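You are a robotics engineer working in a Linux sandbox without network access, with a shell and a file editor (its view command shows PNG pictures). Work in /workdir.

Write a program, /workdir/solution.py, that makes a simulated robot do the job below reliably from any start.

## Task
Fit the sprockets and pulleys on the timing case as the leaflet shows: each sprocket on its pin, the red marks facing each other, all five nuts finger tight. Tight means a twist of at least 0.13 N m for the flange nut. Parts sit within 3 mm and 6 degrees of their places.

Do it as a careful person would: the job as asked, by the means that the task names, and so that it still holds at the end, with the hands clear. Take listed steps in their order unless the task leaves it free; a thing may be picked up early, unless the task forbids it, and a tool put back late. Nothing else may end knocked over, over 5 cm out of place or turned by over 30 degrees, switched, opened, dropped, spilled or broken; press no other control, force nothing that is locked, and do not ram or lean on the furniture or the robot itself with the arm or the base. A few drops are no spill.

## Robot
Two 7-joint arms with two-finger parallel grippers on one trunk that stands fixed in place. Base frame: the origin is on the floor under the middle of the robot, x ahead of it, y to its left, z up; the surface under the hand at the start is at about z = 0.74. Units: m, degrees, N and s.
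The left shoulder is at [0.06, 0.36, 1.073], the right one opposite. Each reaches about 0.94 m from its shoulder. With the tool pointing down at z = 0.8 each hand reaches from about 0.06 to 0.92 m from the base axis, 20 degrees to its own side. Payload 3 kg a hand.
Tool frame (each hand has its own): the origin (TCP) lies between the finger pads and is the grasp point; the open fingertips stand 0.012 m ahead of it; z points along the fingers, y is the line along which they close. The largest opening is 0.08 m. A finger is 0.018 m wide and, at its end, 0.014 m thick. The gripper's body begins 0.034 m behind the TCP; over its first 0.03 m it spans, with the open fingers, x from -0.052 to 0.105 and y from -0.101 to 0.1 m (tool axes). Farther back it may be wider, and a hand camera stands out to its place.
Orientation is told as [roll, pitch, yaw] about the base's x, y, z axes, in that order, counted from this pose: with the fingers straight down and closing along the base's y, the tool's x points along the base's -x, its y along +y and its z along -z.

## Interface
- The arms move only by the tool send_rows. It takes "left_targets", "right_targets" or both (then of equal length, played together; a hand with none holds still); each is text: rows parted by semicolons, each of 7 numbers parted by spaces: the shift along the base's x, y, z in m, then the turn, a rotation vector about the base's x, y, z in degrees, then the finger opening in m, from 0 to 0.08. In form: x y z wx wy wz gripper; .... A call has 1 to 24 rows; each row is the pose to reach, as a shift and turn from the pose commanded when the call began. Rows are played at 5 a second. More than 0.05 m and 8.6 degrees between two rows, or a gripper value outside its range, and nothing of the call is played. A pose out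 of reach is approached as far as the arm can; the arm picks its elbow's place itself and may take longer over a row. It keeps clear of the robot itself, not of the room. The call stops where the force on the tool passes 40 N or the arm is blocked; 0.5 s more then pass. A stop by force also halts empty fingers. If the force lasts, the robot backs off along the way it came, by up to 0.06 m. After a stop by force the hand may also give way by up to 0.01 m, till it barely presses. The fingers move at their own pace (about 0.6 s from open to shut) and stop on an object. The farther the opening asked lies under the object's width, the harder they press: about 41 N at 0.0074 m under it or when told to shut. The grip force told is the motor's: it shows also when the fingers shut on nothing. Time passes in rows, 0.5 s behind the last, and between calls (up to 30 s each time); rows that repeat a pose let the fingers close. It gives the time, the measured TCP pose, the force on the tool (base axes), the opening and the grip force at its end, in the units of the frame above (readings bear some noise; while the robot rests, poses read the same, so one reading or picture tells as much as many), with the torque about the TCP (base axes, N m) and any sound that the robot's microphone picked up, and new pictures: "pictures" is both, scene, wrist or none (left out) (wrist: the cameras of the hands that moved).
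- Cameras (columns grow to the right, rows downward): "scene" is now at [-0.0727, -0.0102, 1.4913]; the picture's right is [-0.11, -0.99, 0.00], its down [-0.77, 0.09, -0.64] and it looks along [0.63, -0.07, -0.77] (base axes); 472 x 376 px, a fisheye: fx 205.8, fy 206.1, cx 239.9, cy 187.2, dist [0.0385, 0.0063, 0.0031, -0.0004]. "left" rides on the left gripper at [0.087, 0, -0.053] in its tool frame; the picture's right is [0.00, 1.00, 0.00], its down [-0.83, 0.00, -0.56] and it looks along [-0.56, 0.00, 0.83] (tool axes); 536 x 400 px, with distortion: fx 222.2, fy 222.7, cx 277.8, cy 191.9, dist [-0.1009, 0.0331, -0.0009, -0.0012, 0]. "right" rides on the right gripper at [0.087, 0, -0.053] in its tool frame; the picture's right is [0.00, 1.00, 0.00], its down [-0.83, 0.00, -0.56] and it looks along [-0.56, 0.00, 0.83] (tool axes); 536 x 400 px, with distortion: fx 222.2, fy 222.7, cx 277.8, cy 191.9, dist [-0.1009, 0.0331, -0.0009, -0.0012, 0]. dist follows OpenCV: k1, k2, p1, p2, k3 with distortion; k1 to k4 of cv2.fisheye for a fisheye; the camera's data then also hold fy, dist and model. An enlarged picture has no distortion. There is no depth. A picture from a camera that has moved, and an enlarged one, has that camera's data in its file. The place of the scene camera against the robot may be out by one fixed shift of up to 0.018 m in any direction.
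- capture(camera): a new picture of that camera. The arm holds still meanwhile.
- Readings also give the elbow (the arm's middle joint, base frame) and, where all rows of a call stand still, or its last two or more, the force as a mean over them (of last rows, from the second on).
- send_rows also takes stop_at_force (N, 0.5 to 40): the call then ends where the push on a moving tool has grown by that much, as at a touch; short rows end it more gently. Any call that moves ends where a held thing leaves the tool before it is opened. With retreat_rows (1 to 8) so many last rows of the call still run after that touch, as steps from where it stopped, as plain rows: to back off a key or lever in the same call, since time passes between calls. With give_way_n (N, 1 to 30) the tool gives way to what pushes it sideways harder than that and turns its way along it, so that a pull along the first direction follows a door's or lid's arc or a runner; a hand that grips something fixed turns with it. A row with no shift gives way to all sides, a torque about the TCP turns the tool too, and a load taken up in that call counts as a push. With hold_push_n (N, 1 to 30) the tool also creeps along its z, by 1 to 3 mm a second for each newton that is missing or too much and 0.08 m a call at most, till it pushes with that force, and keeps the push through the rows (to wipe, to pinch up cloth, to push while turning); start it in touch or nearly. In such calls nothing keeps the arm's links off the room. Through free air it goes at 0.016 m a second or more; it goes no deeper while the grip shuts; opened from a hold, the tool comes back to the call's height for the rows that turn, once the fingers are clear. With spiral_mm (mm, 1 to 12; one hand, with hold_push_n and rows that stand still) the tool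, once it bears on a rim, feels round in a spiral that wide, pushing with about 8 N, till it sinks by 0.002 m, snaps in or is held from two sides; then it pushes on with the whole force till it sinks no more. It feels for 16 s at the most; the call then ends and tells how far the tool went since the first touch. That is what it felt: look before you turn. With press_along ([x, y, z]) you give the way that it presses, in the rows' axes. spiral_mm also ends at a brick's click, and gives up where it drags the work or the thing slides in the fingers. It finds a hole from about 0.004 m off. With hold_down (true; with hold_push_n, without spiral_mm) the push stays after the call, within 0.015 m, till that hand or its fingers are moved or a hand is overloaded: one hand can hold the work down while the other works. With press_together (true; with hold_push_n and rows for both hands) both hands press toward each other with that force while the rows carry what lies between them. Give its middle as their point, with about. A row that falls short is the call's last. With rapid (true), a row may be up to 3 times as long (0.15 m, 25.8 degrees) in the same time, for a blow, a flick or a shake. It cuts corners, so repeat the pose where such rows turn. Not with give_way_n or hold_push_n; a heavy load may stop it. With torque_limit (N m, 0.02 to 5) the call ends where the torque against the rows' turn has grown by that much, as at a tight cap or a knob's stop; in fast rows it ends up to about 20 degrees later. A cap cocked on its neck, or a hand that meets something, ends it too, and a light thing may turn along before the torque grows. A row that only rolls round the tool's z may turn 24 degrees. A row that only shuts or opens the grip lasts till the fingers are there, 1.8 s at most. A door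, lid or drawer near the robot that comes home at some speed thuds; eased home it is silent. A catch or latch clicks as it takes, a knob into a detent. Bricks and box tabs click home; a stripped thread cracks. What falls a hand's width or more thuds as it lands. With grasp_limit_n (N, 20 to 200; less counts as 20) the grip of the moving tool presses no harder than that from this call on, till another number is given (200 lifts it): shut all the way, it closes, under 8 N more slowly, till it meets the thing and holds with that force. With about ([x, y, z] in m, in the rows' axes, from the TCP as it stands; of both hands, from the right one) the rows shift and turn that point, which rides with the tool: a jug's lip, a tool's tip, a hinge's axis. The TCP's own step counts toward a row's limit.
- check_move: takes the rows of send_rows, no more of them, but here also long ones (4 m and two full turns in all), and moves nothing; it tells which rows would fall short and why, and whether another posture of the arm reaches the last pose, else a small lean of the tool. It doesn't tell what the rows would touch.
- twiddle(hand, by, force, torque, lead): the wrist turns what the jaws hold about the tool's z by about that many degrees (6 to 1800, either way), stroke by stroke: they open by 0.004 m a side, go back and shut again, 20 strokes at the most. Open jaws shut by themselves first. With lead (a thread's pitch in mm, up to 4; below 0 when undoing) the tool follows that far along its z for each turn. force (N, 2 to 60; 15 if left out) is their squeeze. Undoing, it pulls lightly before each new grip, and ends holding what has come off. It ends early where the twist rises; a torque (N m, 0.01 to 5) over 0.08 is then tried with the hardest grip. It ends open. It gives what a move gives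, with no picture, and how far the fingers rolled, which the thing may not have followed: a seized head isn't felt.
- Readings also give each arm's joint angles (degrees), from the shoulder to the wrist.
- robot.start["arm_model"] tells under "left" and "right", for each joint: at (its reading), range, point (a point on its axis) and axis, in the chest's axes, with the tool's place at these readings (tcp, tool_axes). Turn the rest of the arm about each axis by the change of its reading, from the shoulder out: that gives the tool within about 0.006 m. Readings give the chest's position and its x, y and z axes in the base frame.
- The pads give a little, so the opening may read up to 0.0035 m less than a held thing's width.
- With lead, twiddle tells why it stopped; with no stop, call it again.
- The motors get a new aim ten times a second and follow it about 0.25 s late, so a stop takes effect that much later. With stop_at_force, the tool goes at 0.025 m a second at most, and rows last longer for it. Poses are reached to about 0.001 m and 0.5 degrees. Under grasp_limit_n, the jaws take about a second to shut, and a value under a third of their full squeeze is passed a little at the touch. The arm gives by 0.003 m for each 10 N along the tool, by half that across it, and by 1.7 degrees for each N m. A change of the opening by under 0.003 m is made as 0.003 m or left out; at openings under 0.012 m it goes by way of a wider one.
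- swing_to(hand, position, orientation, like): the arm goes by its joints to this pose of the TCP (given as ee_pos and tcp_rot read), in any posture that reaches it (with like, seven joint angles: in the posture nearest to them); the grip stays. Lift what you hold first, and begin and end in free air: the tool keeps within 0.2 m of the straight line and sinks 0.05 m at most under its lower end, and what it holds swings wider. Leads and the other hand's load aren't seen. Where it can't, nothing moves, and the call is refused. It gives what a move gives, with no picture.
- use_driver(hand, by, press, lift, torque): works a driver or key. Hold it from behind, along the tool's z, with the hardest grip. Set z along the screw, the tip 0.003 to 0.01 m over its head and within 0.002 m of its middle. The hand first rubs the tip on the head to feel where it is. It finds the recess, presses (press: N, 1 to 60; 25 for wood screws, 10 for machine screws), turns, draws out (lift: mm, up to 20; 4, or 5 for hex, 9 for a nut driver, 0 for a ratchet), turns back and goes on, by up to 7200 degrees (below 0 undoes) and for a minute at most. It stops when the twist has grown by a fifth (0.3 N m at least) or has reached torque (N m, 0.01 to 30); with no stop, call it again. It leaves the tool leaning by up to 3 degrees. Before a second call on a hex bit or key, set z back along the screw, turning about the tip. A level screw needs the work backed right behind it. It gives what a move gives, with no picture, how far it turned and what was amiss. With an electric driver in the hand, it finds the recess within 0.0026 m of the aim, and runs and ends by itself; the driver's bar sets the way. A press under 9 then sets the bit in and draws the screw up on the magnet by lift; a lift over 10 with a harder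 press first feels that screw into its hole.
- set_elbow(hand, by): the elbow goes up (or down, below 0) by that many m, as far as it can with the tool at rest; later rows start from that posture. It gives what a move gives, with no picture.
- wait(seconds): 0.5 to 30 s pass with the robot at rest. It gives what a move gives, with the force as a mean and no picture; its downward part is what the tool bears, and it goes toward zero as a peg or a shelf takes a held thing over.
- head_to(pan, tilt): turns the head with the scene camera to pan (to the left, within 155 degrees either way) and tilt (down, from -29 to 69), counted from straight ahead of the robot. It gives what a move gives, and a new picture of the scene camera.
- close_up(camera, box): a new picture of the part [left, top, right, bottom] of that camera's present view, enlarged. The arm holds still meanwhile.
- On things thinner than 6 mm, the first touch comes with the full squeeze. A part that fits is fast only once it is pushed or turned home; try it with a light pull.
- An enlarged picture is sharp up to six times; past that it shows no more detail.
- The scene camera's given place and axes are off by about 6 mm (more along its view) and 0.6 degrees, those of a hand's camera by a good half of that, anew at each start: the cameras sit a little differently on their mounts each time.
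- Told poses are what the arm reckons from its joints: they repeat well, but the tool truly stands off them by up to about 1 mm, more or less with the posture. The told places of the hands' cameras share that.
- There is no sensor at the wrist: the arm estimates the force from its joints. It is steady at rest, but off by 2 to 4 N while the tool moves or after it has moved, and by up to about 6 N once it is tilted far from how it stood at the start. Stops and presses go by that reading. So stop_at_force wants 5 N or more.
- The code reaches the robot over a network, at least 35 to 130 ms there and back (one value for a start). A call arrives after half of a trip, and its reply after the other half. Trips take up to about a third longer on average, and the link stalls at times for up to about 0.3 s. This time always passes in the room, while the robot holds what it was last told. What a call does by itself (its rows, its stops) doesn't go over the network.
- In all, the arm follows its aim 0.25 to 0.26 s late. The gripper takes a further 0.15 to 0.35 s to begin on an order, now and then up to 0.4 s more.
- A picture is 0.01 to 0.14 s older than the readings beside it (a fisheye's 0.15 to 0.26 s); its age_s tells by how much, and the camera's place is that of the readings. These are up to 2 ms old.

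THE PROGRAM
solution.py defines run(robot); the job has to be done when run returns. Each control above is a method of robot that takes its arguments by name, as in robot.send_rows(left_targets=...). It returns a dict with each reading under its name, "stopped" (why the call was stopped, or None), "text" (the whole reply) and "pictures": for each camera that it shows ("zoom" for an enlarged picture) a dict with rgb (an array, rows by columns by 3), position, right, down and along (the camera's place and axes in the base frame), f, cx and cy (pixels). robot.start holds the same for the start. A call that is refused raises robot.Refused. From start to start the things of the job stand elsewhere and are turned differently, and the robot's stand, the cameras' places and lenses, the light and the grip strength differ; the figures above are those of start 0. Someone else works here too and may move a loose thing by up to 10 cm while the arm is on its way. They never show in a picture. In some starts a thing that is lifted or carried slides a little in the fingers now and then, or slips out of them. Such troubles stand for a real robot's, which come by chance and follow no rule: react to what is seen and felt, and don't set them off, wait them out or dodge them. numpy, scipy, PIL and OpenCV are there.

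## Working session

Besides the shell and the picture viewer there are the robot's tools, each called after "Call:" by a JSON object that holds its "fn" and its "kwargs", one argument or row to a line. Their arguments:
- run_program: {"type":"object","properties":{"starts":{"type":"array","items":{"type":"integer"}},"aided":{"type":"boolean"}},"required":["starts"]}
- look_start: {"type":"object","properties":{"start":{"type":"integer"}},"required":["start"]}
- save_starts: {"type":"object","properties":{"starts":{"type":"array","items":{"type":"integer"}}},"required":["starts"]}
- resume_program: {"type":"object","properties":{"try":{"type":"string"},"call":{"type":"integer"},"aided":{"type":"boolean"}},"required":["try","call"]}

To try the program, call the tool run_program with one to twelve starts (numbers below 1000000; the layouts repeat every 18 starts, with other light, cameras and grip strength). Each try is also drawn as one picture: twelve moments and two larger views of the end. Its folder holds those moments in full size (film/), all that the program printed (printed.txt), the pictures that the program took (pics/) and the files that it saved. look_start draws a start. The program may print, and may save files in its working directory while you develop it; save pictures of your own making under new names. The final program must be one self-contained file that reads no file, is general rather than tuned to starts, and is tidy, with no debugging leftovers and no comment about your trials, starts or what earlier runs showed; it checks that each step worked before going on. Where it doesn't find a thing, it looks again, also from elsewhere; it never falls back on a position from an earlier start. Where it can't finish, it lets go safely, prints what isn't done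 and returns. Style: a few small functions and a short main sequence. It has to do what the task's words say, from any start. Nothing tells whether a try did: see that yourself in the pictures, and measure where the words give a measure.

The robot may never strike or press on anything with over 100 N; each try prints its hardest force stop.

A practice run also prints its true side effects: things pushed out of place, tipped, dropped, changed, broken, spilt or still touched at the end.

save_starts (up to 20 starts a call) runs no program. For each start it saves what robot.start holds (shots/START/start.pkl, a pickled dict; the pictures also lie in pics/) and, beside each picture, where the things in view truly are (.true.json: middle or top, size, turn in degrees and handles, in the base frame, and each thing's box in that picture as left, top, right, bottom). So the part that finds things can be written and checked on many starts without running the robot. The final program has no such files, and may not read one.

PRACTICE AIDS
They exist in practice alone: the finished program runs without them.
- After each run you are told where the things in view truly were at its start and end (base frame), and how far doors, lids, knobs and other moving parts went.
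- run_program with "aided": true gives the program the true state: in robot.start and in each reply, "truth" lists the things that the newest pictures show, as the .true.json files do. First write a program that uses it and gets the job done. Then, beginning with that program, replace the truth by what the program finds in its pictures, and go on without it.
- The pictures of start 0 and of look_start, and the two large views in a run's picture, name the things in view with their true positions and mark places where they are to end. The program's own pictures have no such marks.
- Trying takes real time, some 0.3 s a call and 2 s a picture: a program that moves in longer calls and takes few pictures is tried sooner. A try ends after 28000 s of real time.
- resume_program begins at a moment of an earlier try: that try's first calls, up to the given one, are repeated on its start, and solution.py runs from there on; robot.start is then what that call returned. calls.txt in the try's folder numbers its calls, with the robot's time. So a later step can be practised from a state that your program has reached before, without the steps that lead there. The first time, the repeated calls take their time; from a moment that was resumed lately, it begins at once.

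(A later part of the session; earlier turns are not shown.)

View /workdir/pics/t.png

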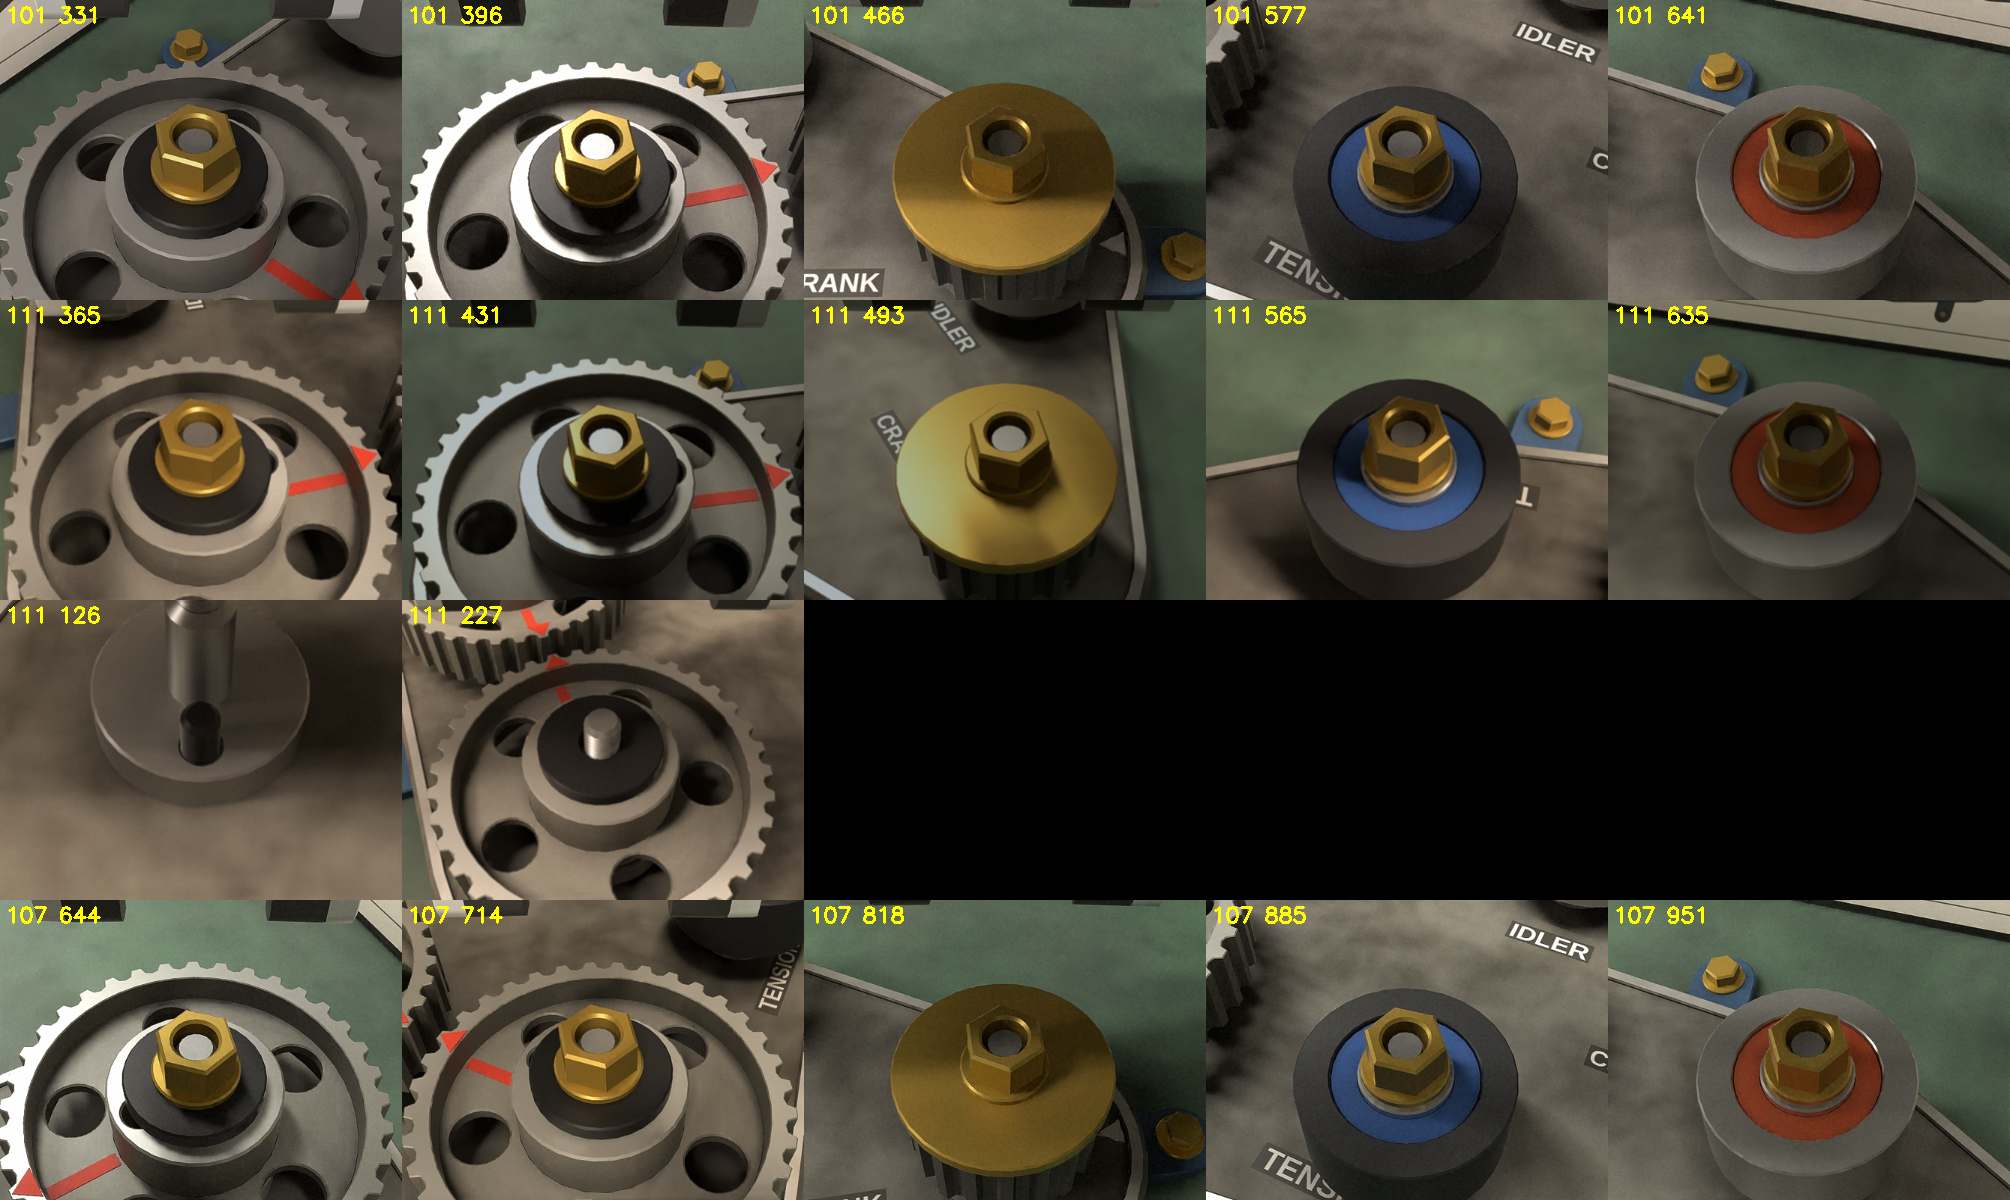

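Call:
{"fn": "run_program", "kwargs": {
  "starts": [112,113,114,115,116,117,119,121,128,132,137,150]
}}

```text
start 112: the program ran to its end; ended at 712 s after 416 calls; force stops 0; side effects: none; picture: runs/031_start112/film.png
truly, at the start (base frame, m): drive pin middle [0.734, 0.35, 0.752], turned 68.0 degrees; cam sprocket middle [0.515, 0.155, 0.755], turned 139.0 degrees; sprocket washer middle [0.676, 0.416, 0.756], turned -85.0 degrees; drive pin middle [0.79, 0.154, 0.752], turned 53.0 degrees; cam sprocket middle [0.84, 0.337, 0.755], turned 68.0 degrees; sprocket washer middle [0.681, 0.36, 0.756], turned -85.0 degrees; crank sprocket middle [0.597, -0.283, 0.753], turned -60.0 degrees; belt guide middle [0.773, -0.345, 0.756], turned -101.0 degrees; idler pulley middle [0.716, -0.222, 0.753], turned 33.0 degrees; tensioner pulley middle [0.458, -0.089, 0.753], turned -166.0 degrees; flange nut middle [0.766, -0.515, 0.746], turned -101.0 degrees; flange nut middle [0.706, -0.427, 0.746], turned -148.0 degrees; flange nut middle [0.891, -0.335, 0.746], turned 87.0 degrees; flange nut middle [0.605, -0.369, 0.746], turned 177.0 degrees; flange nut middle [0.546, -0.363, 0.746], turned 5.0 degrees; pin rack middle [0.6, 0.345, 0.748], turned -90.0 degrees
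truly, at the end (base frame, m): drive pin middle [0.701, 0.063, 0.768], turned 59.0 degrees; cam sprocket middle [0.717, 0.063, 0.783], turned -178.0 degrees; sprocket washer middle [0.603, 0.064, 0.8], turned -114.0 degrees; drive pin middle [0.619, 0.063, 0.768], turned 146.0 degrees; cam sprocket middle [0.603, 0.063, 0.783], turned -2.0 degrees; sprocket washer middle [0.717, 0.063, 0.8], turned -66.0 degrees; crank sprocket middle [0.66, -0.162, 0.781], turned -87.0 degrees; belt guide middle [0.654, -0.23, 0.753], turned -120.0 degrees; idler pulley middle [0.717, -0.222, 0.753], turned 32.0 degrees; tensioner pulley middle [0.458, -0.089, 0.753], turned -166.0 degrees; flange nut middle [0.766, -0.515, 0.746], turned -101.0 degrees; flange nut middle [0.706, -0.427, 0.746], turned -148.0 degrees; flange nut middle [0.891, -0.335, 0.746], turned 87.0 degrees; flange nut middle [0.605, -0.369, 0.746], turned 177.0 degrees; flange nut middle [0.546, -0.363, 0.746], turned 5.0 degrees
belt guide at the crank stud: the right hand was stopped: stopped in row 6 (right hand): the held thing left the tool; the commanded pose is now the measured one
belt guide at the crank stud: none is to be seen
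belt guide at the crank stud: none is to be seen
belt guide at the crank stud: none is to be seen
belt guide at the crank stud: none is to be seen
belt guide at the crank stud: none is to be seen
belt guide at the crank stud: none is to be seen
belt guide at the crank stud: none is to be seen
belt guide at the crank stud: none is to be seen
Stopped: too many attempts. Not fitted: belt guide (crank), tensioner pulley (tensioner), idler pulley (idler), flange nut (far cam), flange nut (near cam), flange nut (crank), flange nut (tensioner), flange nut (idler).

start 113: the program ran to its end; ended at 829 s after 406 calls; force stops 1, the hardest at 40 N; side effects: none; picture: runs/031_start113/film.png
truly, at the start (base frame, m): drive pin middle [0.447, 0.073, 0.752], turned 99.0 degrees; cam sprocket middle [0.529, 0.22, 0.755], turned -13.0 degrees; sprocket washer middle [0.668, 0.382, 0.756], turned -101.0 degrees; drive pin middle [0.655, 0.166, 0.752], turned -2.0 degrees; cam sprocket middle [0.809, 0.388, 0.755], turned 31.0 degrees; sprocket washer middle [0.657, 0.327, 0.756], turned -101.0 degrees; crank sprocket middle [0.544, -0.201, 0.753], turned -141.0 degrees; belt guide middle [0.706, -0.422, 0.756], turned -118.0 degrees; idler pulley middle [0.673, -0.283, 0.753], turned -6.0 degrees; tensioner pulley middle [0.682, -0.198, 0.753], turned 173.0 degrees; flange nut middle [0.454, -0.124, 0.746], turned 50.0 degrees; flange nut middle [0.415, -0.373, 0.746], turned 95.0 degrees; flange nut middle [0.619, -0.507, 0.746], turned -67.0 degrees; flange nut middle [0.806, -0.336, 0.746], turned -175.0 degrees; flange nut middle [0.807, -0.24, 0.746], turned -111.0 degrees; pin rack middle [0.55, 0.345, 0.748], turned -90.0 degrees
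truly, at the end (base frame, m): cam sprocket middle [0.667, 0.063, 0.783], turned -177.0 degrees; sprocket washer middle [0.552, 0.063, 0.8], turned -132.0 degrees; drive pin middle [0.651, 0.063, 0.768], turned 16.0 degrees; cam sprocket middle [0.553, 0.063, 0.783], turned 1.0 degrees; sprocket washer middle [0.667, 0.063, 0.8], turned -163.0 degrees; crank sprocket middle [0.61, -0.162, 0.781], turned -89.0 degrees; belt guide middle [0.706, -0.422, 0.756], turned -118.0 degrees; idler pulley middle [0.673, -0.283, 0.753], turned -6.0 degrees; tensioner pulley middle [0.682, -0.198, 0.753], turned 173.0 degrees; flange nut middle [0.454, -0.124, 0.746], turned 50.0 degrees; flange nut middle [0.415, -0.373, 0.746], turned 95.0 degrees; flange nut middle [0.619, -0.507, 0.746], turned -67.0 degrees; flange nut middle [0.806, -0.336, 0.746], turned -175.0 degrees; flange nut middle [0.807, -0.24, 0.746], turned -111.0 degrees; pin rack middle [0.55, 0.345, 0.748], turned -90.0 degrees
cam sprocket at the far cam stud: the right hand was stopped: stopped in row 5 (right hand): the held thing left the tool; the commanded pose is now the measured one
crank sprocket at the crank stud: the right hand was stopped: stopped in row 4 (right hand): the held thing left the tool; the commanded pose is now the measured one
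Stopped: too many attempts. Not fitted: crank sprocket (crank), belt guide (crank), tensioner pulley (tensioner), idler pulley (idler), flange nut (far cam), flange nut (near cam), flange nut (crank), flange nut (tensioner), flange nut (idler).

start 114: the program ran to its end; ended at 1936 s after 779 calls; force stops 0; side effects: none; picture: runs/031_start114/film.png
truly, at the start (base frame, m): drive pin middle [0.688, 0.13, 0.744], turned 93.0 degrees; cam sprocket middle [0.508, 0.147, 0.755], turned -146.0 degrees; sprocket washer middle [0.686, 0.385, 0.756], turned -92.0 degrees; cam sprocket middle [0.711, 0.241, 0.755], turned -91.0 degrees; sprocket washer middle [0.684, 0.329, 0.756], turned -92.0 degrees; crank sprocket middle [0.582, -0.327, 0.753], turned 123.0 degrees; belt guide middle [0.85, -0.342, 0.756], turned -115.0 degrees; idler pulley middle [0.679, -0.551, 0.753], turned 164.0 degrees; tensioner pulley middle [0.581, -0.22, 0.753], turned 100.0 degrees; flange nut middle [0.541, -0.086, 0.746], turned -138.0 degrees; flange nut middle [0.608, -0.451, 0.746], turned -157.0 degrees; flange nut middle [0.78, -0.16, 0.746], turned -86.0 degrees; flange nut middle [0.706, -0.28, 0.746], turned 107.0 degrees; flange nut middle [0.8, -0.071, 0.746], turned 7.0 degrees; pin rack middle [0.6, 0.345, 0.748], turned -90.0 degrees; washer rest middle [0.685, 0.357, 0.747], turned -92.0 degrees
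truly, at the end (base frame, m): drive pin middle [0.701, 0.063, 0.768], turned -61.0 degrees; cam sprocket middle [0.603, 0.063, 0.783], turned -1.0 degrees; sprocket washer middle [0.603, 0.064, 0.8], turned -122.0 degrees; cam sprocket middle [0.717, 0.063, 0.783], turned -178.0 degrees; sprocket washer middle [0.717, 0.064, 0.8], turned -61.0 degrees; crank sprocket middle [0.66, -0.162, 0.781], turned -88.0 degrees; belt guide middle [0.661, -0.162, 0.796], turned -147.0 degrees; idler pulley middle [0.726, -0.067, 0.781], turned -155.0 degrees; tensioner pulley middle [0.594, -0.054, 0.781], turned 100.0 degrees; flange nut middle [0.603, 0.063, 0.809], turned 47.0 degrees; flange nut middle [0.726, -0.067, 0.801], turned -130.0 degrees; flange nut middle [0.717, 0.063, 0.809], turned -84.0 degrees; flange nut middle [0.66, -0.162, 0.804], turned 28.0 degrees; flange nut middle [0.594, -0.054, 0.801], turned 49.0 degrees
flange nut at the near cam stud: the left hand does not reach
flange nut at the near cam stud: the left hand does not reach
flange nut at the near cam stud: the left hand does not reach
flange nut at the near cam stud: the left hand does not reach
flange nut at the near cam stud: the left hand does not reach

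start 115: the program ran to its end; ended at 1554 s after 572 calls; force stops 0; side effects: none; picture: runs/031_start115/film.png
truly, at the start (base frame, m): drive pin middle [0.644, 0.418, 0.752], turned 152.0 degrees; cam sprocket middle [0.38, 0.097, 0.755], turned 9.0 degrees; sprocket washer middle [0.645, 0.325, 0.756], turned -88.0 degrees; drive pin middle [0.545, 0.184, 0.752], turned 30.0 degrees; cam sprocket middle [0.752, 0.306, 0.755], turned -162.0 degrees; sprocket washer middle [0.646, 0.269, 0.756], turned -88.0 degrees; crank sprocket middle [0.394, -0.374, 0.753], turned 45.0 degrees; belt guide middle [0.713, -0.273, 0.756], turned -105.0 degrees; idler pulley middle [0.811, -0.289, 0.753], turned 46.0 degrees; tensioner pulley middle [0.634, -0.384, 0.753], turned -157.0 degrees; flange nut middle [0.464, -0.068, 0.746], turned 12.0 degrees; flange nut middle [0.55, -0.179, 0.746], turned 30.0 degrees; flange nut middle [0.633, -0.28, 0.746], turned -58.0 degrees; flange nut middle [0.619, -0.472, 0.746], turned 68.0 degrees; flange nut middle [0.431, -0.31, 0.746], turned 177.0 degrees; washer rest middle [0.646, 0.297, 0.747], turned -88.0 degrees
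truly, at the end (base frame, m): drive pin middle [0.569, 0.113, 0.768], turned -31.0 degrees; cam sprocket middle [0.553, 0.113, 0.783], turned 2.0 degrees; sprocket washer middle [0.554, 0.113, 0.8], turned -118.0 degrees; drive pin middle [0.651, 0.113, 0.768], turned 105.0 degrees; cam sprocket middle [0.667, 0.113, 0.783], turned -180.0 degrees; sprocket washer middle [0.667, 0.113, 0.8], turned -48.0 degrees; crank sprocket middle [0.61, -0.112, 0.781], turned -88.0 degrees; belt guide middle [0.61, -0.111, 0.796], turned -87.0 degrees; idler pulley middle [0.676, -0.017, 0.781], turned 4.0 degrees; tensioner pulley middle [0.544, -0.004, 0.781], turned -112.0 degrees; flange nut middle [0.667, 0.113, 0.809], turned -9.0 degrees; flange nut middle [0.553, 0.113, 0.809], turned 50.0 degrees; flange nut middle [0.61, -0.112, 0.804], turned -79.0 degrees; flange nut middle [0.676, -0.017, 0.801], turned 119.0 degrees; flange nut middle [0.544, -0.004, 0.801], turned -170.0 degrees; pin rack middle [0.55, 0.395, 0.748], turned -90.0 degrees
crank sprocket at the crank stud: the right hand was stopped: stopped in row 6 (right hand): the held thing left the tool; the commanded pose is now the measured one

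start 116: the program ran to its end; ended at 1547 s after 564 calls; force stops 0; side effects: none; picture: runs/031_start116/film.png
truly, at the start (base frame, m): drive pin middle [0.608, 0.493, 0.752], turned 178.0 degrees; cam sprocket middle [0.445, 0.122, 0.755], turned -73.0 degrees; sprocket washer middle [0.768, 0.308, 0.756], turned -116.0 degrees; drive pin middle [0.747, 0.126, 0.752], turned -88.0 degrees; cam sprocket middle [0.601, 0.214, 0.755], turned -83.0 degrees; sprocket washer middle [0.743, 0.257, 0.756], turned -116.0 degrees; crank sprocket middle [0.645, -0.412, 0.753], turned 94.0 degrees; belt guide middle [0.676, -0.288, 0.756], turned -102.0 degrees; idler pulley middle [0.709, -0.181, 0.753], turned 55.0 degrees; tensioner pulley middle [0.56, -0.418, 0.753], turned 65.0 degrees; flange nut middle [0.39, -0.381, 0.746], turned -123.0 degrees; flange nut middle [0.817, -0.426, 0.746], turned 131.0 degrees; flange nut middle [0.765, -0.399, 0.746], turned -74.0 degrees; flange nut middle [0.41, -0.05, 0.746], turned -93.0 degrees; flange nut middle [0.554, -0.507, 0.746], turned -39.0 degrees; pin rack middle [0.55, 0.345, 0.748], turned -90.0 degrees
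truly, at the end (base frame, m): drive pin middle [0.569, 0.063, 0.768], turned -15.0 degrees; cam sprocket middle [0.553, 0.063, 0.783], turned 0.0 degrees; sprocket washer middle [0.553, 0.062, 0.8], turned -136.0 degrees; drive pin middle [0.651, 0.063, 0.768], turned -81.0 degrees; cam sprocket middle [0.667, 0.063, 0.783], turned -179.0 degrees; sprocket washer middle [0.667, 0.063, 0.8], turned -66.0 degrees; crank sprocket middle [0.61, -0.162, 0.781], turned -91.0 degrees; belt guide middle [0.611, -0.162, 0.796], turned -83.0 degrees; idler pulley middle [0.676, -0.067, 0.781], turned 65.0 degrees; tensioner pulley middle [0.544, -0.054, 0.781], turned 105.0 degrees; flange nut middle [0.553, 0.063, 0.809], turned -136.0 degrees; flange nut middle [0.676, -0.067, 0.801], turned 170.0 degrees; flange nut middle [0.61, -0.162, 0.804], turned -96.0 degrees; flange nut middle [0.667, 0.063, 0.809], turned -86.0 degrees; flange nut middle [0.544, -0.054, 0.801], turned 0.0 degrees; pin rack middle [0.55, 0.345, 0.748], turned -90.0 degrees

start 117: the program ran to its end; ended at 1607 s after 564 calls; force stops 1, the hardest at 40 N; side effects: none; picture: runs/031_start117/film.png
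truly, at the start (base frame, m): drive pin middle [0.631, 0.492, 0.752], turned -64.0 degrees; cam sprocket middle [0.454, 0.238, 0.755], turned 135.0 degrees; sprocket washer middle [0.765, 0.424, 0.756], turned -79.0 degrees; drive pin middle [0.673, 0.449, 0.752], turned 142.0 degrees; cam sprocket middle [0.625, 0.325, 0.755], turned 90.0 degrees; sprocket washer middle [0.775, 0.369, 0.756], turned -79.0 degrees; crank sprocket middle [0.496, -0.006, 0.753], turned 74.0 degrees; belt guide middle [0.728, -0.246, 0.756], turned -101.0 degrees; idler pulley middle [0.544, -0.367, 0.753], turned -7.0 degrees; tensioner pulley middle [0.705, -0.071, 0.753], turned -85.0 degrees; flange nut middle [0.912, -0.262, 0.746], turned -3.0 degrees; flange nut middle [0.469, -0.191, 0.746], turned 82.0 degrees; flange nut middle [0.637, -0.172, 0.746], turned -169.0 degrees; flange nut middle [0.445, -0.137, 0.746], turned 62.0 degrees; flange nut middle [0.469, -0.083, 0.746], turned -29.0 degrees; pin rack middle [0.55, 0.445, 0.748], turned -90.0 degrees
truly, at the end (base frame, m): drive pin middle [0.569, 0.163, 0.768], turned 101.0 degrees; cam sprocket middle [0.553, 0.163, 0.783], turned 2.0 degrees; sprocket washer middle [0.552, 0.163, 0.8], turned -100.0 degrees; drive pin middle [0.651, 0.163, 0.768], turned 141.0 degrees; cam sprocket middle [0.667, 0.163, 0.783], turned -180.0 degrees; sprocket washer middle [0.667, 0.163, 0.8], turned -50.0 degrees; crank sprocket middle [0.61, -0.062, 0.781], turned -89.0 degrees; belt guide middle [0.609, -0.062, 0.796], turned -82.0 degrees; idler pulley middle [0.676, 0.033, 0.781], turned 22.0 degrees; tensioner pulley middle [0.544, 0.046, 0.781], turned -96.0 degrees; flange nut middle [0.676, 0.033, 0.801], turned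 0.0 degrees; flange nut middle [0.544, 0.046, 0.801], turned 120.0 degrees; flange nut middle [0.61, -0.062, 0.804], turned 97.0 degrees; flange nut middle [0.553, 0.163, 0.809], turned 48.0 degrees; flange nut middle [0.667, 0.163, 0.809], turned -73.0 degrees; pin rack middle [0.55, 0.445, 0.748], turned -90.0 degrees

start 119: the program ran to its end; ended at 1668 s after 558 calls; force stops 0; side effects: none; picture: runs/031_start119/film.png
truly, at the start (base frame, m): drive pin middle [0.658, 0.36, 0.752], turned -158.0 degrees; cam sprocket middle [0.357, 0.282, 0.755], turned -58.0 degrees; sprocket washer middle [0.668, 0.508, 0.756], turned -69.0 degrees; drive pin middle [0.751, 0.254, 0.752], turned 175.0 degrees; cam sprocket middle [0.577, 0.314, 0.755], turned -97.0 degrees; sprocket washer middle [0.687, 0.456, 0.756], turned -69.0 degrees; crank sprocket middle [0.529, -0.063, 0.753], turned 20.0 degrees; belt guide middle [0.715, -0.25, 0.756], turned -102.0 degrees; idler pulley middle [0.62, -0.226, 0.753], turned -111.0 degrees; tensioner pulley middle [0.383, -0.133, 0.753], turned -155.0 degrees; flange nut middle [0.41, -0.029, 0.746], turned -169.0 degrees; flange nut middle [0.546, -0.284, 0.746], turned 89.0 degrees; flange nut middle [0.748, -0.349, 0.746], turned -127.0 degrees; flange nut middle [0.651, -0.145, 0.746], turned 7.0 degrees; flange nut middle [0.908, -0.189, 0.746], turned -133.0 degrees; guide rest middle [0.715, -0.25, 0.747], turned -102.0 degrees
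truly, at the end (base frame, m): drive pin middle [0.569, 0.163, 0.768], turned 15.0 degrees; cam sprocket middle [0.553, 0.163, 0.783], turned 2.0 degrees; sprocket washer middle [0.553, 0.163, 0.8], turned -98.0 degrees; drive pin middle [0.651, 0.163, 0.768], turned 179.0 degrees; cam sprocket middle [0.667, 0.163, 0.783], turned -178.0 degrees; sprocket washer middle [0.667, 0.163, 0.8], turned -49.0 degrees; crank sprocket middle [0.61, -0.062, 0.781], turned -90.0 degrees; belt guide middle [0.61, -0.062, 0.796], turned -82.0 degrees; idler pulley middle [0.676, 0.033, 0.781], turned -92.0 degrees; tensioner pulley middle [0.544, 0.046, 0.781], turned -155.0 degrees; flange nut middle [0.553, 0.163, 0.809], turned 178.0 degrees; flange nut middle [0.61, -0.062, 0.804], turned 97.0 degrees; flange nut middle [0.676, 0.033, 0.801], turned -120.0 degrees; flange nut middle [0.667, 0.163, 0.809], turned -11.0 degrees; flange nut middle [0.544, 0.046, 0.801], turned -111.0 degrees; pin rack middle [0.55, 0.445, 0.748], turned -90.0 degrees

start 121: the program ran to its end; ended at 1531 s after 555 calls; force stops 0; side effects: none; picture: runs/031_start121/film.png
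truly, at the start (base frame, m): drive pin middle [0.528, 0.113, 0.752], turned 74.0 degrees; cam sprocket middle [0.428, 0.239, 0.755], turned -163.0 degrees; sprocket washer middle [0.681, 0.402, 0.756], turned -87.0 degrees; drive pin middle [0.555, 0.268, 0.752], turned 180.0 degrees; cam sprocket middle [0.806, 0.421, 0.755], turned 119.0 degrees; sprocket washer middle [0.684, 0.346, 0.756], turned -87.0 degrees; crank sprocket middle [0.618, -0.118, 0.753], turned 67.0 degrees; belt guide middle [0.779, -0.284, 0.756], turned -91.0 degrees; idler pulley middle [0.697, -0.406, 0.753], turned 107.0 degrees; tensioner pulley middle [0.436, -0.243, 0.753], turned 83.0 degrees; flange nut middle [0.868, -0.176, 0.746], turned 90.0 degrees; flange nut middle [0.488, -0.025, 0.746], turned -81.0 degrees; flange nut middle [0.665, -0.179, 0.746], turned 105.0 degrees; flange nut middle [0.649, -0.275, 0.746], turned 49.0 degrees; flange nut middle [0.789, -0.17, 0.746], turned -32.0 degrees; guide rest middle [0.779, -0.284, 0.747], turned -91.0 degrees
truly, at the end (base frame, m): drive pin middle [0.619, 0.163, 0.768], turned -79.0 degrees; cam sprocket middle [0.603, 0.163, 0.783], turned 3.0 degrees; sprocket washer middle [0.603, 0.163, 0.8], turned -105.0 degrees; drive pin middle [0.701, 0.163, 0.768], turned -172.0 degrees; cam sprocket middle [0.717, 0.163, 0.783], turned 179.0 degrees; sprocket washer middle [0.717, 0.163, 0.8], turned -57.0 degrees; crank sprocket middle [0.66, -0.062, 0.781], turned -92.0 degrees; belt guide middle [0.66, -0.062, 0.796], turned -72.0 degrees; idler pulley middle [0.726, 0.033, 0.781], turned 137.0 degrees; tensioner pulley middle [0.594, 0.046, 0.781], turned 104.0 degrees; flange nut middle [0.726, 0.033, 0.801], turned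 60.0 degrees; flange nut middle [0.717, 0.163, 0.809], turned -135.0 degrees; flange nut middle [0.603, 0.163, 0.809], turned 56.0 degrees; flange nut middle [0.594, 0.046, 0.801], turned 70.0 degrees; flange nut middle [0.66, -0.062, 0.804], turned -84.0 degrees; pin rack middle [0.6, 0.445, 0.748], turned -90.0 degrees

start 128: the program ran to its end; ended at 1996 s after 770 calls; force stops 0; side effects: none; picture: runs/031_start128/film.png
truly, at the start (base frame, m): drive pin middle [0.761, 0.415, 0.752], turned -161.0 degrees; cam sprocket middle [0.45, 0.204, 0.755], turned 24.0 degrees; sprocket washer middle [0.627, 0.44, 0.756], turned -84.0 degrees; drive pin middle [0.71, 0.371, 0.752], turned -98.0 degrees; cam sprocket middle [0.68, 0.278, 0.755], turned -110.0 degrees; sprocket washer middle [0.633, 0.385, 0.756], turned -84.0 degrees; crank sprocket middle [0.737, -0.5, 0.753], turned 104.0 degrees; belt guide middle [0.767, -0.37, 0.756], turned -114.0 degrees; idler pulley middle [0.673, -0.152, 0.753], turned -54.0 degrees; tensioner pulley middle [0.599, -0.281, 0.753], turned 79.0 degrees; flange nut middle [0.453, 0.076, 0.746], turned -116.0 degrees; flange nut middle [0.441, -0.42, 0.746], turned 34.0 degrees; flange nut middle [0.392, -0.04, 0.746], turned -128.0 degrees; flange nut middle [0.84, -0.211, 0.746], turned 97.0 degrees; flange nut middle [0.537, -0.465, 0.746], turned -146.0 degrees; pin rack middle [0.55, 0.395, 0.748], turned -90.0 degrees
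truly, at the end (base frame, m): drive pin middle [0.569, 0.113, 0.768], turned -124.0 degrees; cam sprocket middle [0.553, 0.113, 0.783], turned 0.0 degrees; sprocket washer middle [0.553, 0.112, 0.8], turned -128.0 degrees; drive pin middle [0.651, 0.113, 0.768], turned -98.0 degrees; cam sprocket middle [0.667, 0.113, 0.783], turned -178.0 degrees; sprocket washer middle [0.667, 0.112, 0.8], turned -54.0 degrees; crank sprocket middle [0.61, -0.112, 0.781], turned -91.0 degrees; belt guide middle [0.61, -0.112, 0.796], turned -93.0 degrees; idler pulley middle [0.676, -0.017, 0.781], turned -14.0 degrees; tensioner pulley middle [0.544, -0.004, 0.781], turned 109.0 degrees; flange nut middle [0.667, 0.113, 0.809], turned -124.0 degrees; flange nut middle [0.544, -0.004, 0.801], turned 69.0 degrees; flange nut middle [0.61, -0.112, 0.804], turned 48.0 degrees; flange nut middle [0.676, -0.017, 0.801], turned -120.0 degrees; pin rack middle [0.55, 0.395, 0.748], turned -90.0 degrees
drive pin at the near cam stud: the left hand was stopped: stopped in row 6 (left hand): the held thing left the tool; the commanded pose is now the measured one
drive pin at the near cam stud: it is not where it was seen
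drive pin at the near cam stud: the left hand does not reach
sprocket washer at the near cam stud: the left hand was stopped: stopped in row 5 (left hand): the held thing left the tool; the commanded pose is now the measured one

start 132: the program ran to its end; ended at 1789 s after 651 calls; force stops 0; side effects: none; picture: runs/031_start132/film.png
truly, at the start (base frame, m): drive pin middle [0.688, 0.13, 0.744], turned 93.0 degrees; cam sprocket middle [0.508, 0.147, 0.755], turned -146.0 degrees; sprocket washer middle [0.686, 0.385, 0.756], turned -92.0 degrees; cam sprocket middle [0.711, 0.241, 0.755], turned -91.0 degrees; sprocket washer middle [0.684, 0.329, 0.756], turned -92.0 degrees; crank sprocket middle [0.582, -0.327, 0.753], turned 123.0 degrees; belt guide middle [0.85, -0.342, 0.756], turned -115.0 degrees; idler pulley middle [0.679, -0.551, 0.753], turned 164.0 degrees; tensioner pulley middle [0.581, -0.22, 0.753], turned 100.0 degrees; flange nut middle [0.541, -0.086, 0.746], turned -138.0 degrees; flange nut middle [0.608, -0.451, 0.746], turned -157.0 degrees; flange nut middle [0.78, -0.16, 0.746], turned -86.0 degrees; flange nut middle [0.706, -0.28, 0.746], turned 107.0 degrees; flange nut middle [0.8, -0.071, 0.746], turned 7.0 degrees; pin rack middle [0.6, 0.345, 0.748], turned -90.0 degrees; washer rest middle [0.685, 0.357, 0.747], turned -92.0 degrees
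truly, at the end (base frame, m): drive pin middle [0.701, 0.063, 0.768], turned -61.0 degrees; cam sprocket middle [0.603, 0.063, 0.783], turned 1.0 degrees; sprocket washer middle [0.603, 0.062, 0.8], turned -121.0 degrees; cam sprocket middle [0.717, 0.063, 0.783], turned -177.0 degrees; sprocket washer middle [0.717, 0.063, 0.8], turned -62.0 degrees; crank sprocket middle [0.66, -0.162, 0.781], turned -90.0 degrees; belt guide middle [0.66, -0.161, 0.796], turned -146.0 degrees; idler pulley middle [0.726, -0.067, 0.781], turned -158.0 degrees; tensioner pulley middle [0.594, -0.054, 0.781], turned 111.0 degrees; flange nut middle [0.603, 0.063, 0.809], turned -26.0 degrees; flange nut middle [0.726, -0.067, 0.801], turned -130.0 degrees; flange nut middle [0.717, 0.063, 0.809], turned -85.0 degrees; flange nut middle [0.66, -0.162, 0.804], turned 25.0 degrees; flange nut middle [0.594, -0.054, 0.801], turned 50.0 degrees
flange nut at the near cam stud: the left hand does not reach

start 137: the program ran to its end; ended at 1917 s after 715 calls; force stops 0; side effects: none; picture: runs/031_start137/film.png
truly, at the start (base frame, m): drive pin middle [0.658, 0.36, 0.752], turned -158.0 degrees; cam sprocket middle [0.357, 0.281, 0.755], turned -58.0 degrees; sprocket washer middle [0.668, 0.508, 0.756], turned -69.0 degrees; drive pin middle [0.751, 0.254, 0.752], turned 175.0 degrees; cam sprocket middle [0.577, 0.313, 0.755], turned -97.0 degrees; sprocket washer middle [0.687, 0.456, 0.756], turned -69.0 degrees; crank sprocket middle [0.529, -0.063, 0.753], turned 20.0 degrees; belt guide middle [0.715, -0.25, 0.756], turned -102.0 degrees; idler pulley middle [0.62, -0.226, 0.753], turned -111.0 degrees; tensioner pulley middle [0.383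, -0.133, 0.753], turned -155.0 degrees; flange nut middle [0.41, -0.029, 0.746], turned -169.0 degrees; flange nut middle [0.546, -0.284, 0.746], turned 89.0 degrees; flange nut middle [0.748, -0.349, 0.746], turned -127.0 degrees; flange nut middle [0.651, -0.145, 0.746], turned 7.0 degrees; flange nut middle [0.908, -0.189, 0.746], turned -133.0 degrees; guide rest middle [0.715, -0.25, 0.747], turned -102.0 degrees
truly, at the end (base frame, m): drive pin middle [0.569, 0.163, 0.768], turned 15.0 degrees; cam sprocket middle [0.553, 0.163, 0.783], turned 1.0 degrees; sprocket washer middle [0.554, 0.163, 0.8], turned -98.0 degrees; drive pin middle [0.651, 0.163, 0.768], turned -179.0 degrees; cam sprocket middle [0.667, 0.163, 0.783], turned -178.0 degrees; sprocket washer middle [0.667, 0.163, 0.8], turned -50.0 degrees; crank sprocket middle [0.61, -0.062, 0.781], turned -91.0 degrees; belt guide middle [0.609, -0.063, 0.796], turned -83.0 degrees; idler pulley middle [0.676, 0.033, 0.781], turned -92.0 degrees; tensioner pulley middle [0.544, 0.046, 0.781], turned -155.0 degrees; flange nut middle [0.553, 0.163, 0.809], turned 175.0 degrees; flange nut middle [0.61, -0.062, 0.804], turned 95.0 degrees; flange nut middle [0.544, 0.046, 0.801], turned -109.0 degrees; flange nut middle [0.667, 0.163, 0.809], turned -14.0 degrees; flange nut middle [0.921, -0.176, 0.746], turned -144.0 degrees; pin rack middle [0.55, 0.445, 0.748], turned -90.0 degrees
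flange nut at the tensioner stud: the fingers did not get hold of it
flange nut at the idler stud: none can be gripped where it is
flange nut at the idler stud: none can be gripped where it is
flange nut at the idler stud: none can be gripped where it is
flange nut at the idler stud: none can be gripped where it is
flange nut at the idler stud: none can be gripped where it is
flange nut at the idler stud: none can be gripped where it is
flange nut at the idler stud: none can be gripped where it is
flange nut at the idler stud: none can be gripped where it is
flange nut at the idler stud: none can be gripped where it is
Stopped: too many attempts. Not fitted: flange nut (idler).

start 150: the program ran to its end; ended at 1710 s after 606 calls; force stops 0; side effects: none; picture: runs/031_start150/film.png
truly, at the start (base frame, m): drive pin middle [0.688, 0.13, 0.744], turned 93.0 degrees; cam sprocket middle [0.508, 0.147, 0.755], turned -146.0 degrees; sprocket washer middle [0.686, 0.385, 0.756], turned -92.0 degrees; cam sprocket middle [0.711, 0.241, 0.755], turned -91.0 degrees; sprocket washer middle [0.684, 0.329, 0.756], turned -92.0 degrees; crank sprocket middle [0.582, -0.327, 0.753], turned 123.0 degrees; belt guide middle [0.85, -0.342, 0.756], turned -115.0 degrees; idler pulley middle [0.679, -0.551, 0.753], turned 164.0 degrees; tensioner pulley middle [0.581, -0.22, 0.753], turned 100.0 degrees; flange nut middle [0.541, -0.086, 0.746], turned -138.0 degrees; flange nut middle [0.608, -0.451, 0.746], turned -157.0 degrees; flange nut middle [0.78, -0.16, 0.746], turned -86.0 degrees; flange nut middle [0.706, -0.281, 0.746], turned 107.0 degrees; flange nut middle [0.8, -0.071, 0.746], turned 7.0 degrees; pin rack middle [0.6, 0.345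, 0.748], turned -90.0 degrees; washer rest middle [0.685, 0.357, 0.747], turned -92.0 degrees
truly, at the end (base frame, m): drive pin middle [0.701, 0.063, 0.768], turned -51.0 degrees; cam sprocket middle [0.603, 0.063, 0.783], turned 1.0 degrees; sprocket washer middle [0.604, 0.063, 0.8], turned -123.0 degrees; cam sprocket middle [0.717, 0.063, 0.783], turned -179.0 degrees; sprocket washer middle [0.718, 0.063, 0.8], turned -62.0 degrees; crank sprocket middle [0.66, -0.162, 0.781], turned -90.0 degrees; belt guide middle [0.66, -0.162, 0.796], turned -149.0 degrees; idler pulley middle [0.726, -0.067, 0.781], turned -157.0 degrees; tensioner pulley middle [0.594, -0.054, 0.781], turned 100.0 degrees; flange nut middle [0.603, 0.063, 0.809], turned -134.0 degrees; flange nut middle [0.726, -0.067, 0.801], turned -131.0 degrees; flange nut middle [0.717, 0.063, 0.809], turned -84.0 degrees; flange nut middle [0.66, -0.162, 0.804], turned 26.0 degrees; flange nut middle [0.594, -0.054, 0.801], turned 60.0 degrees
```

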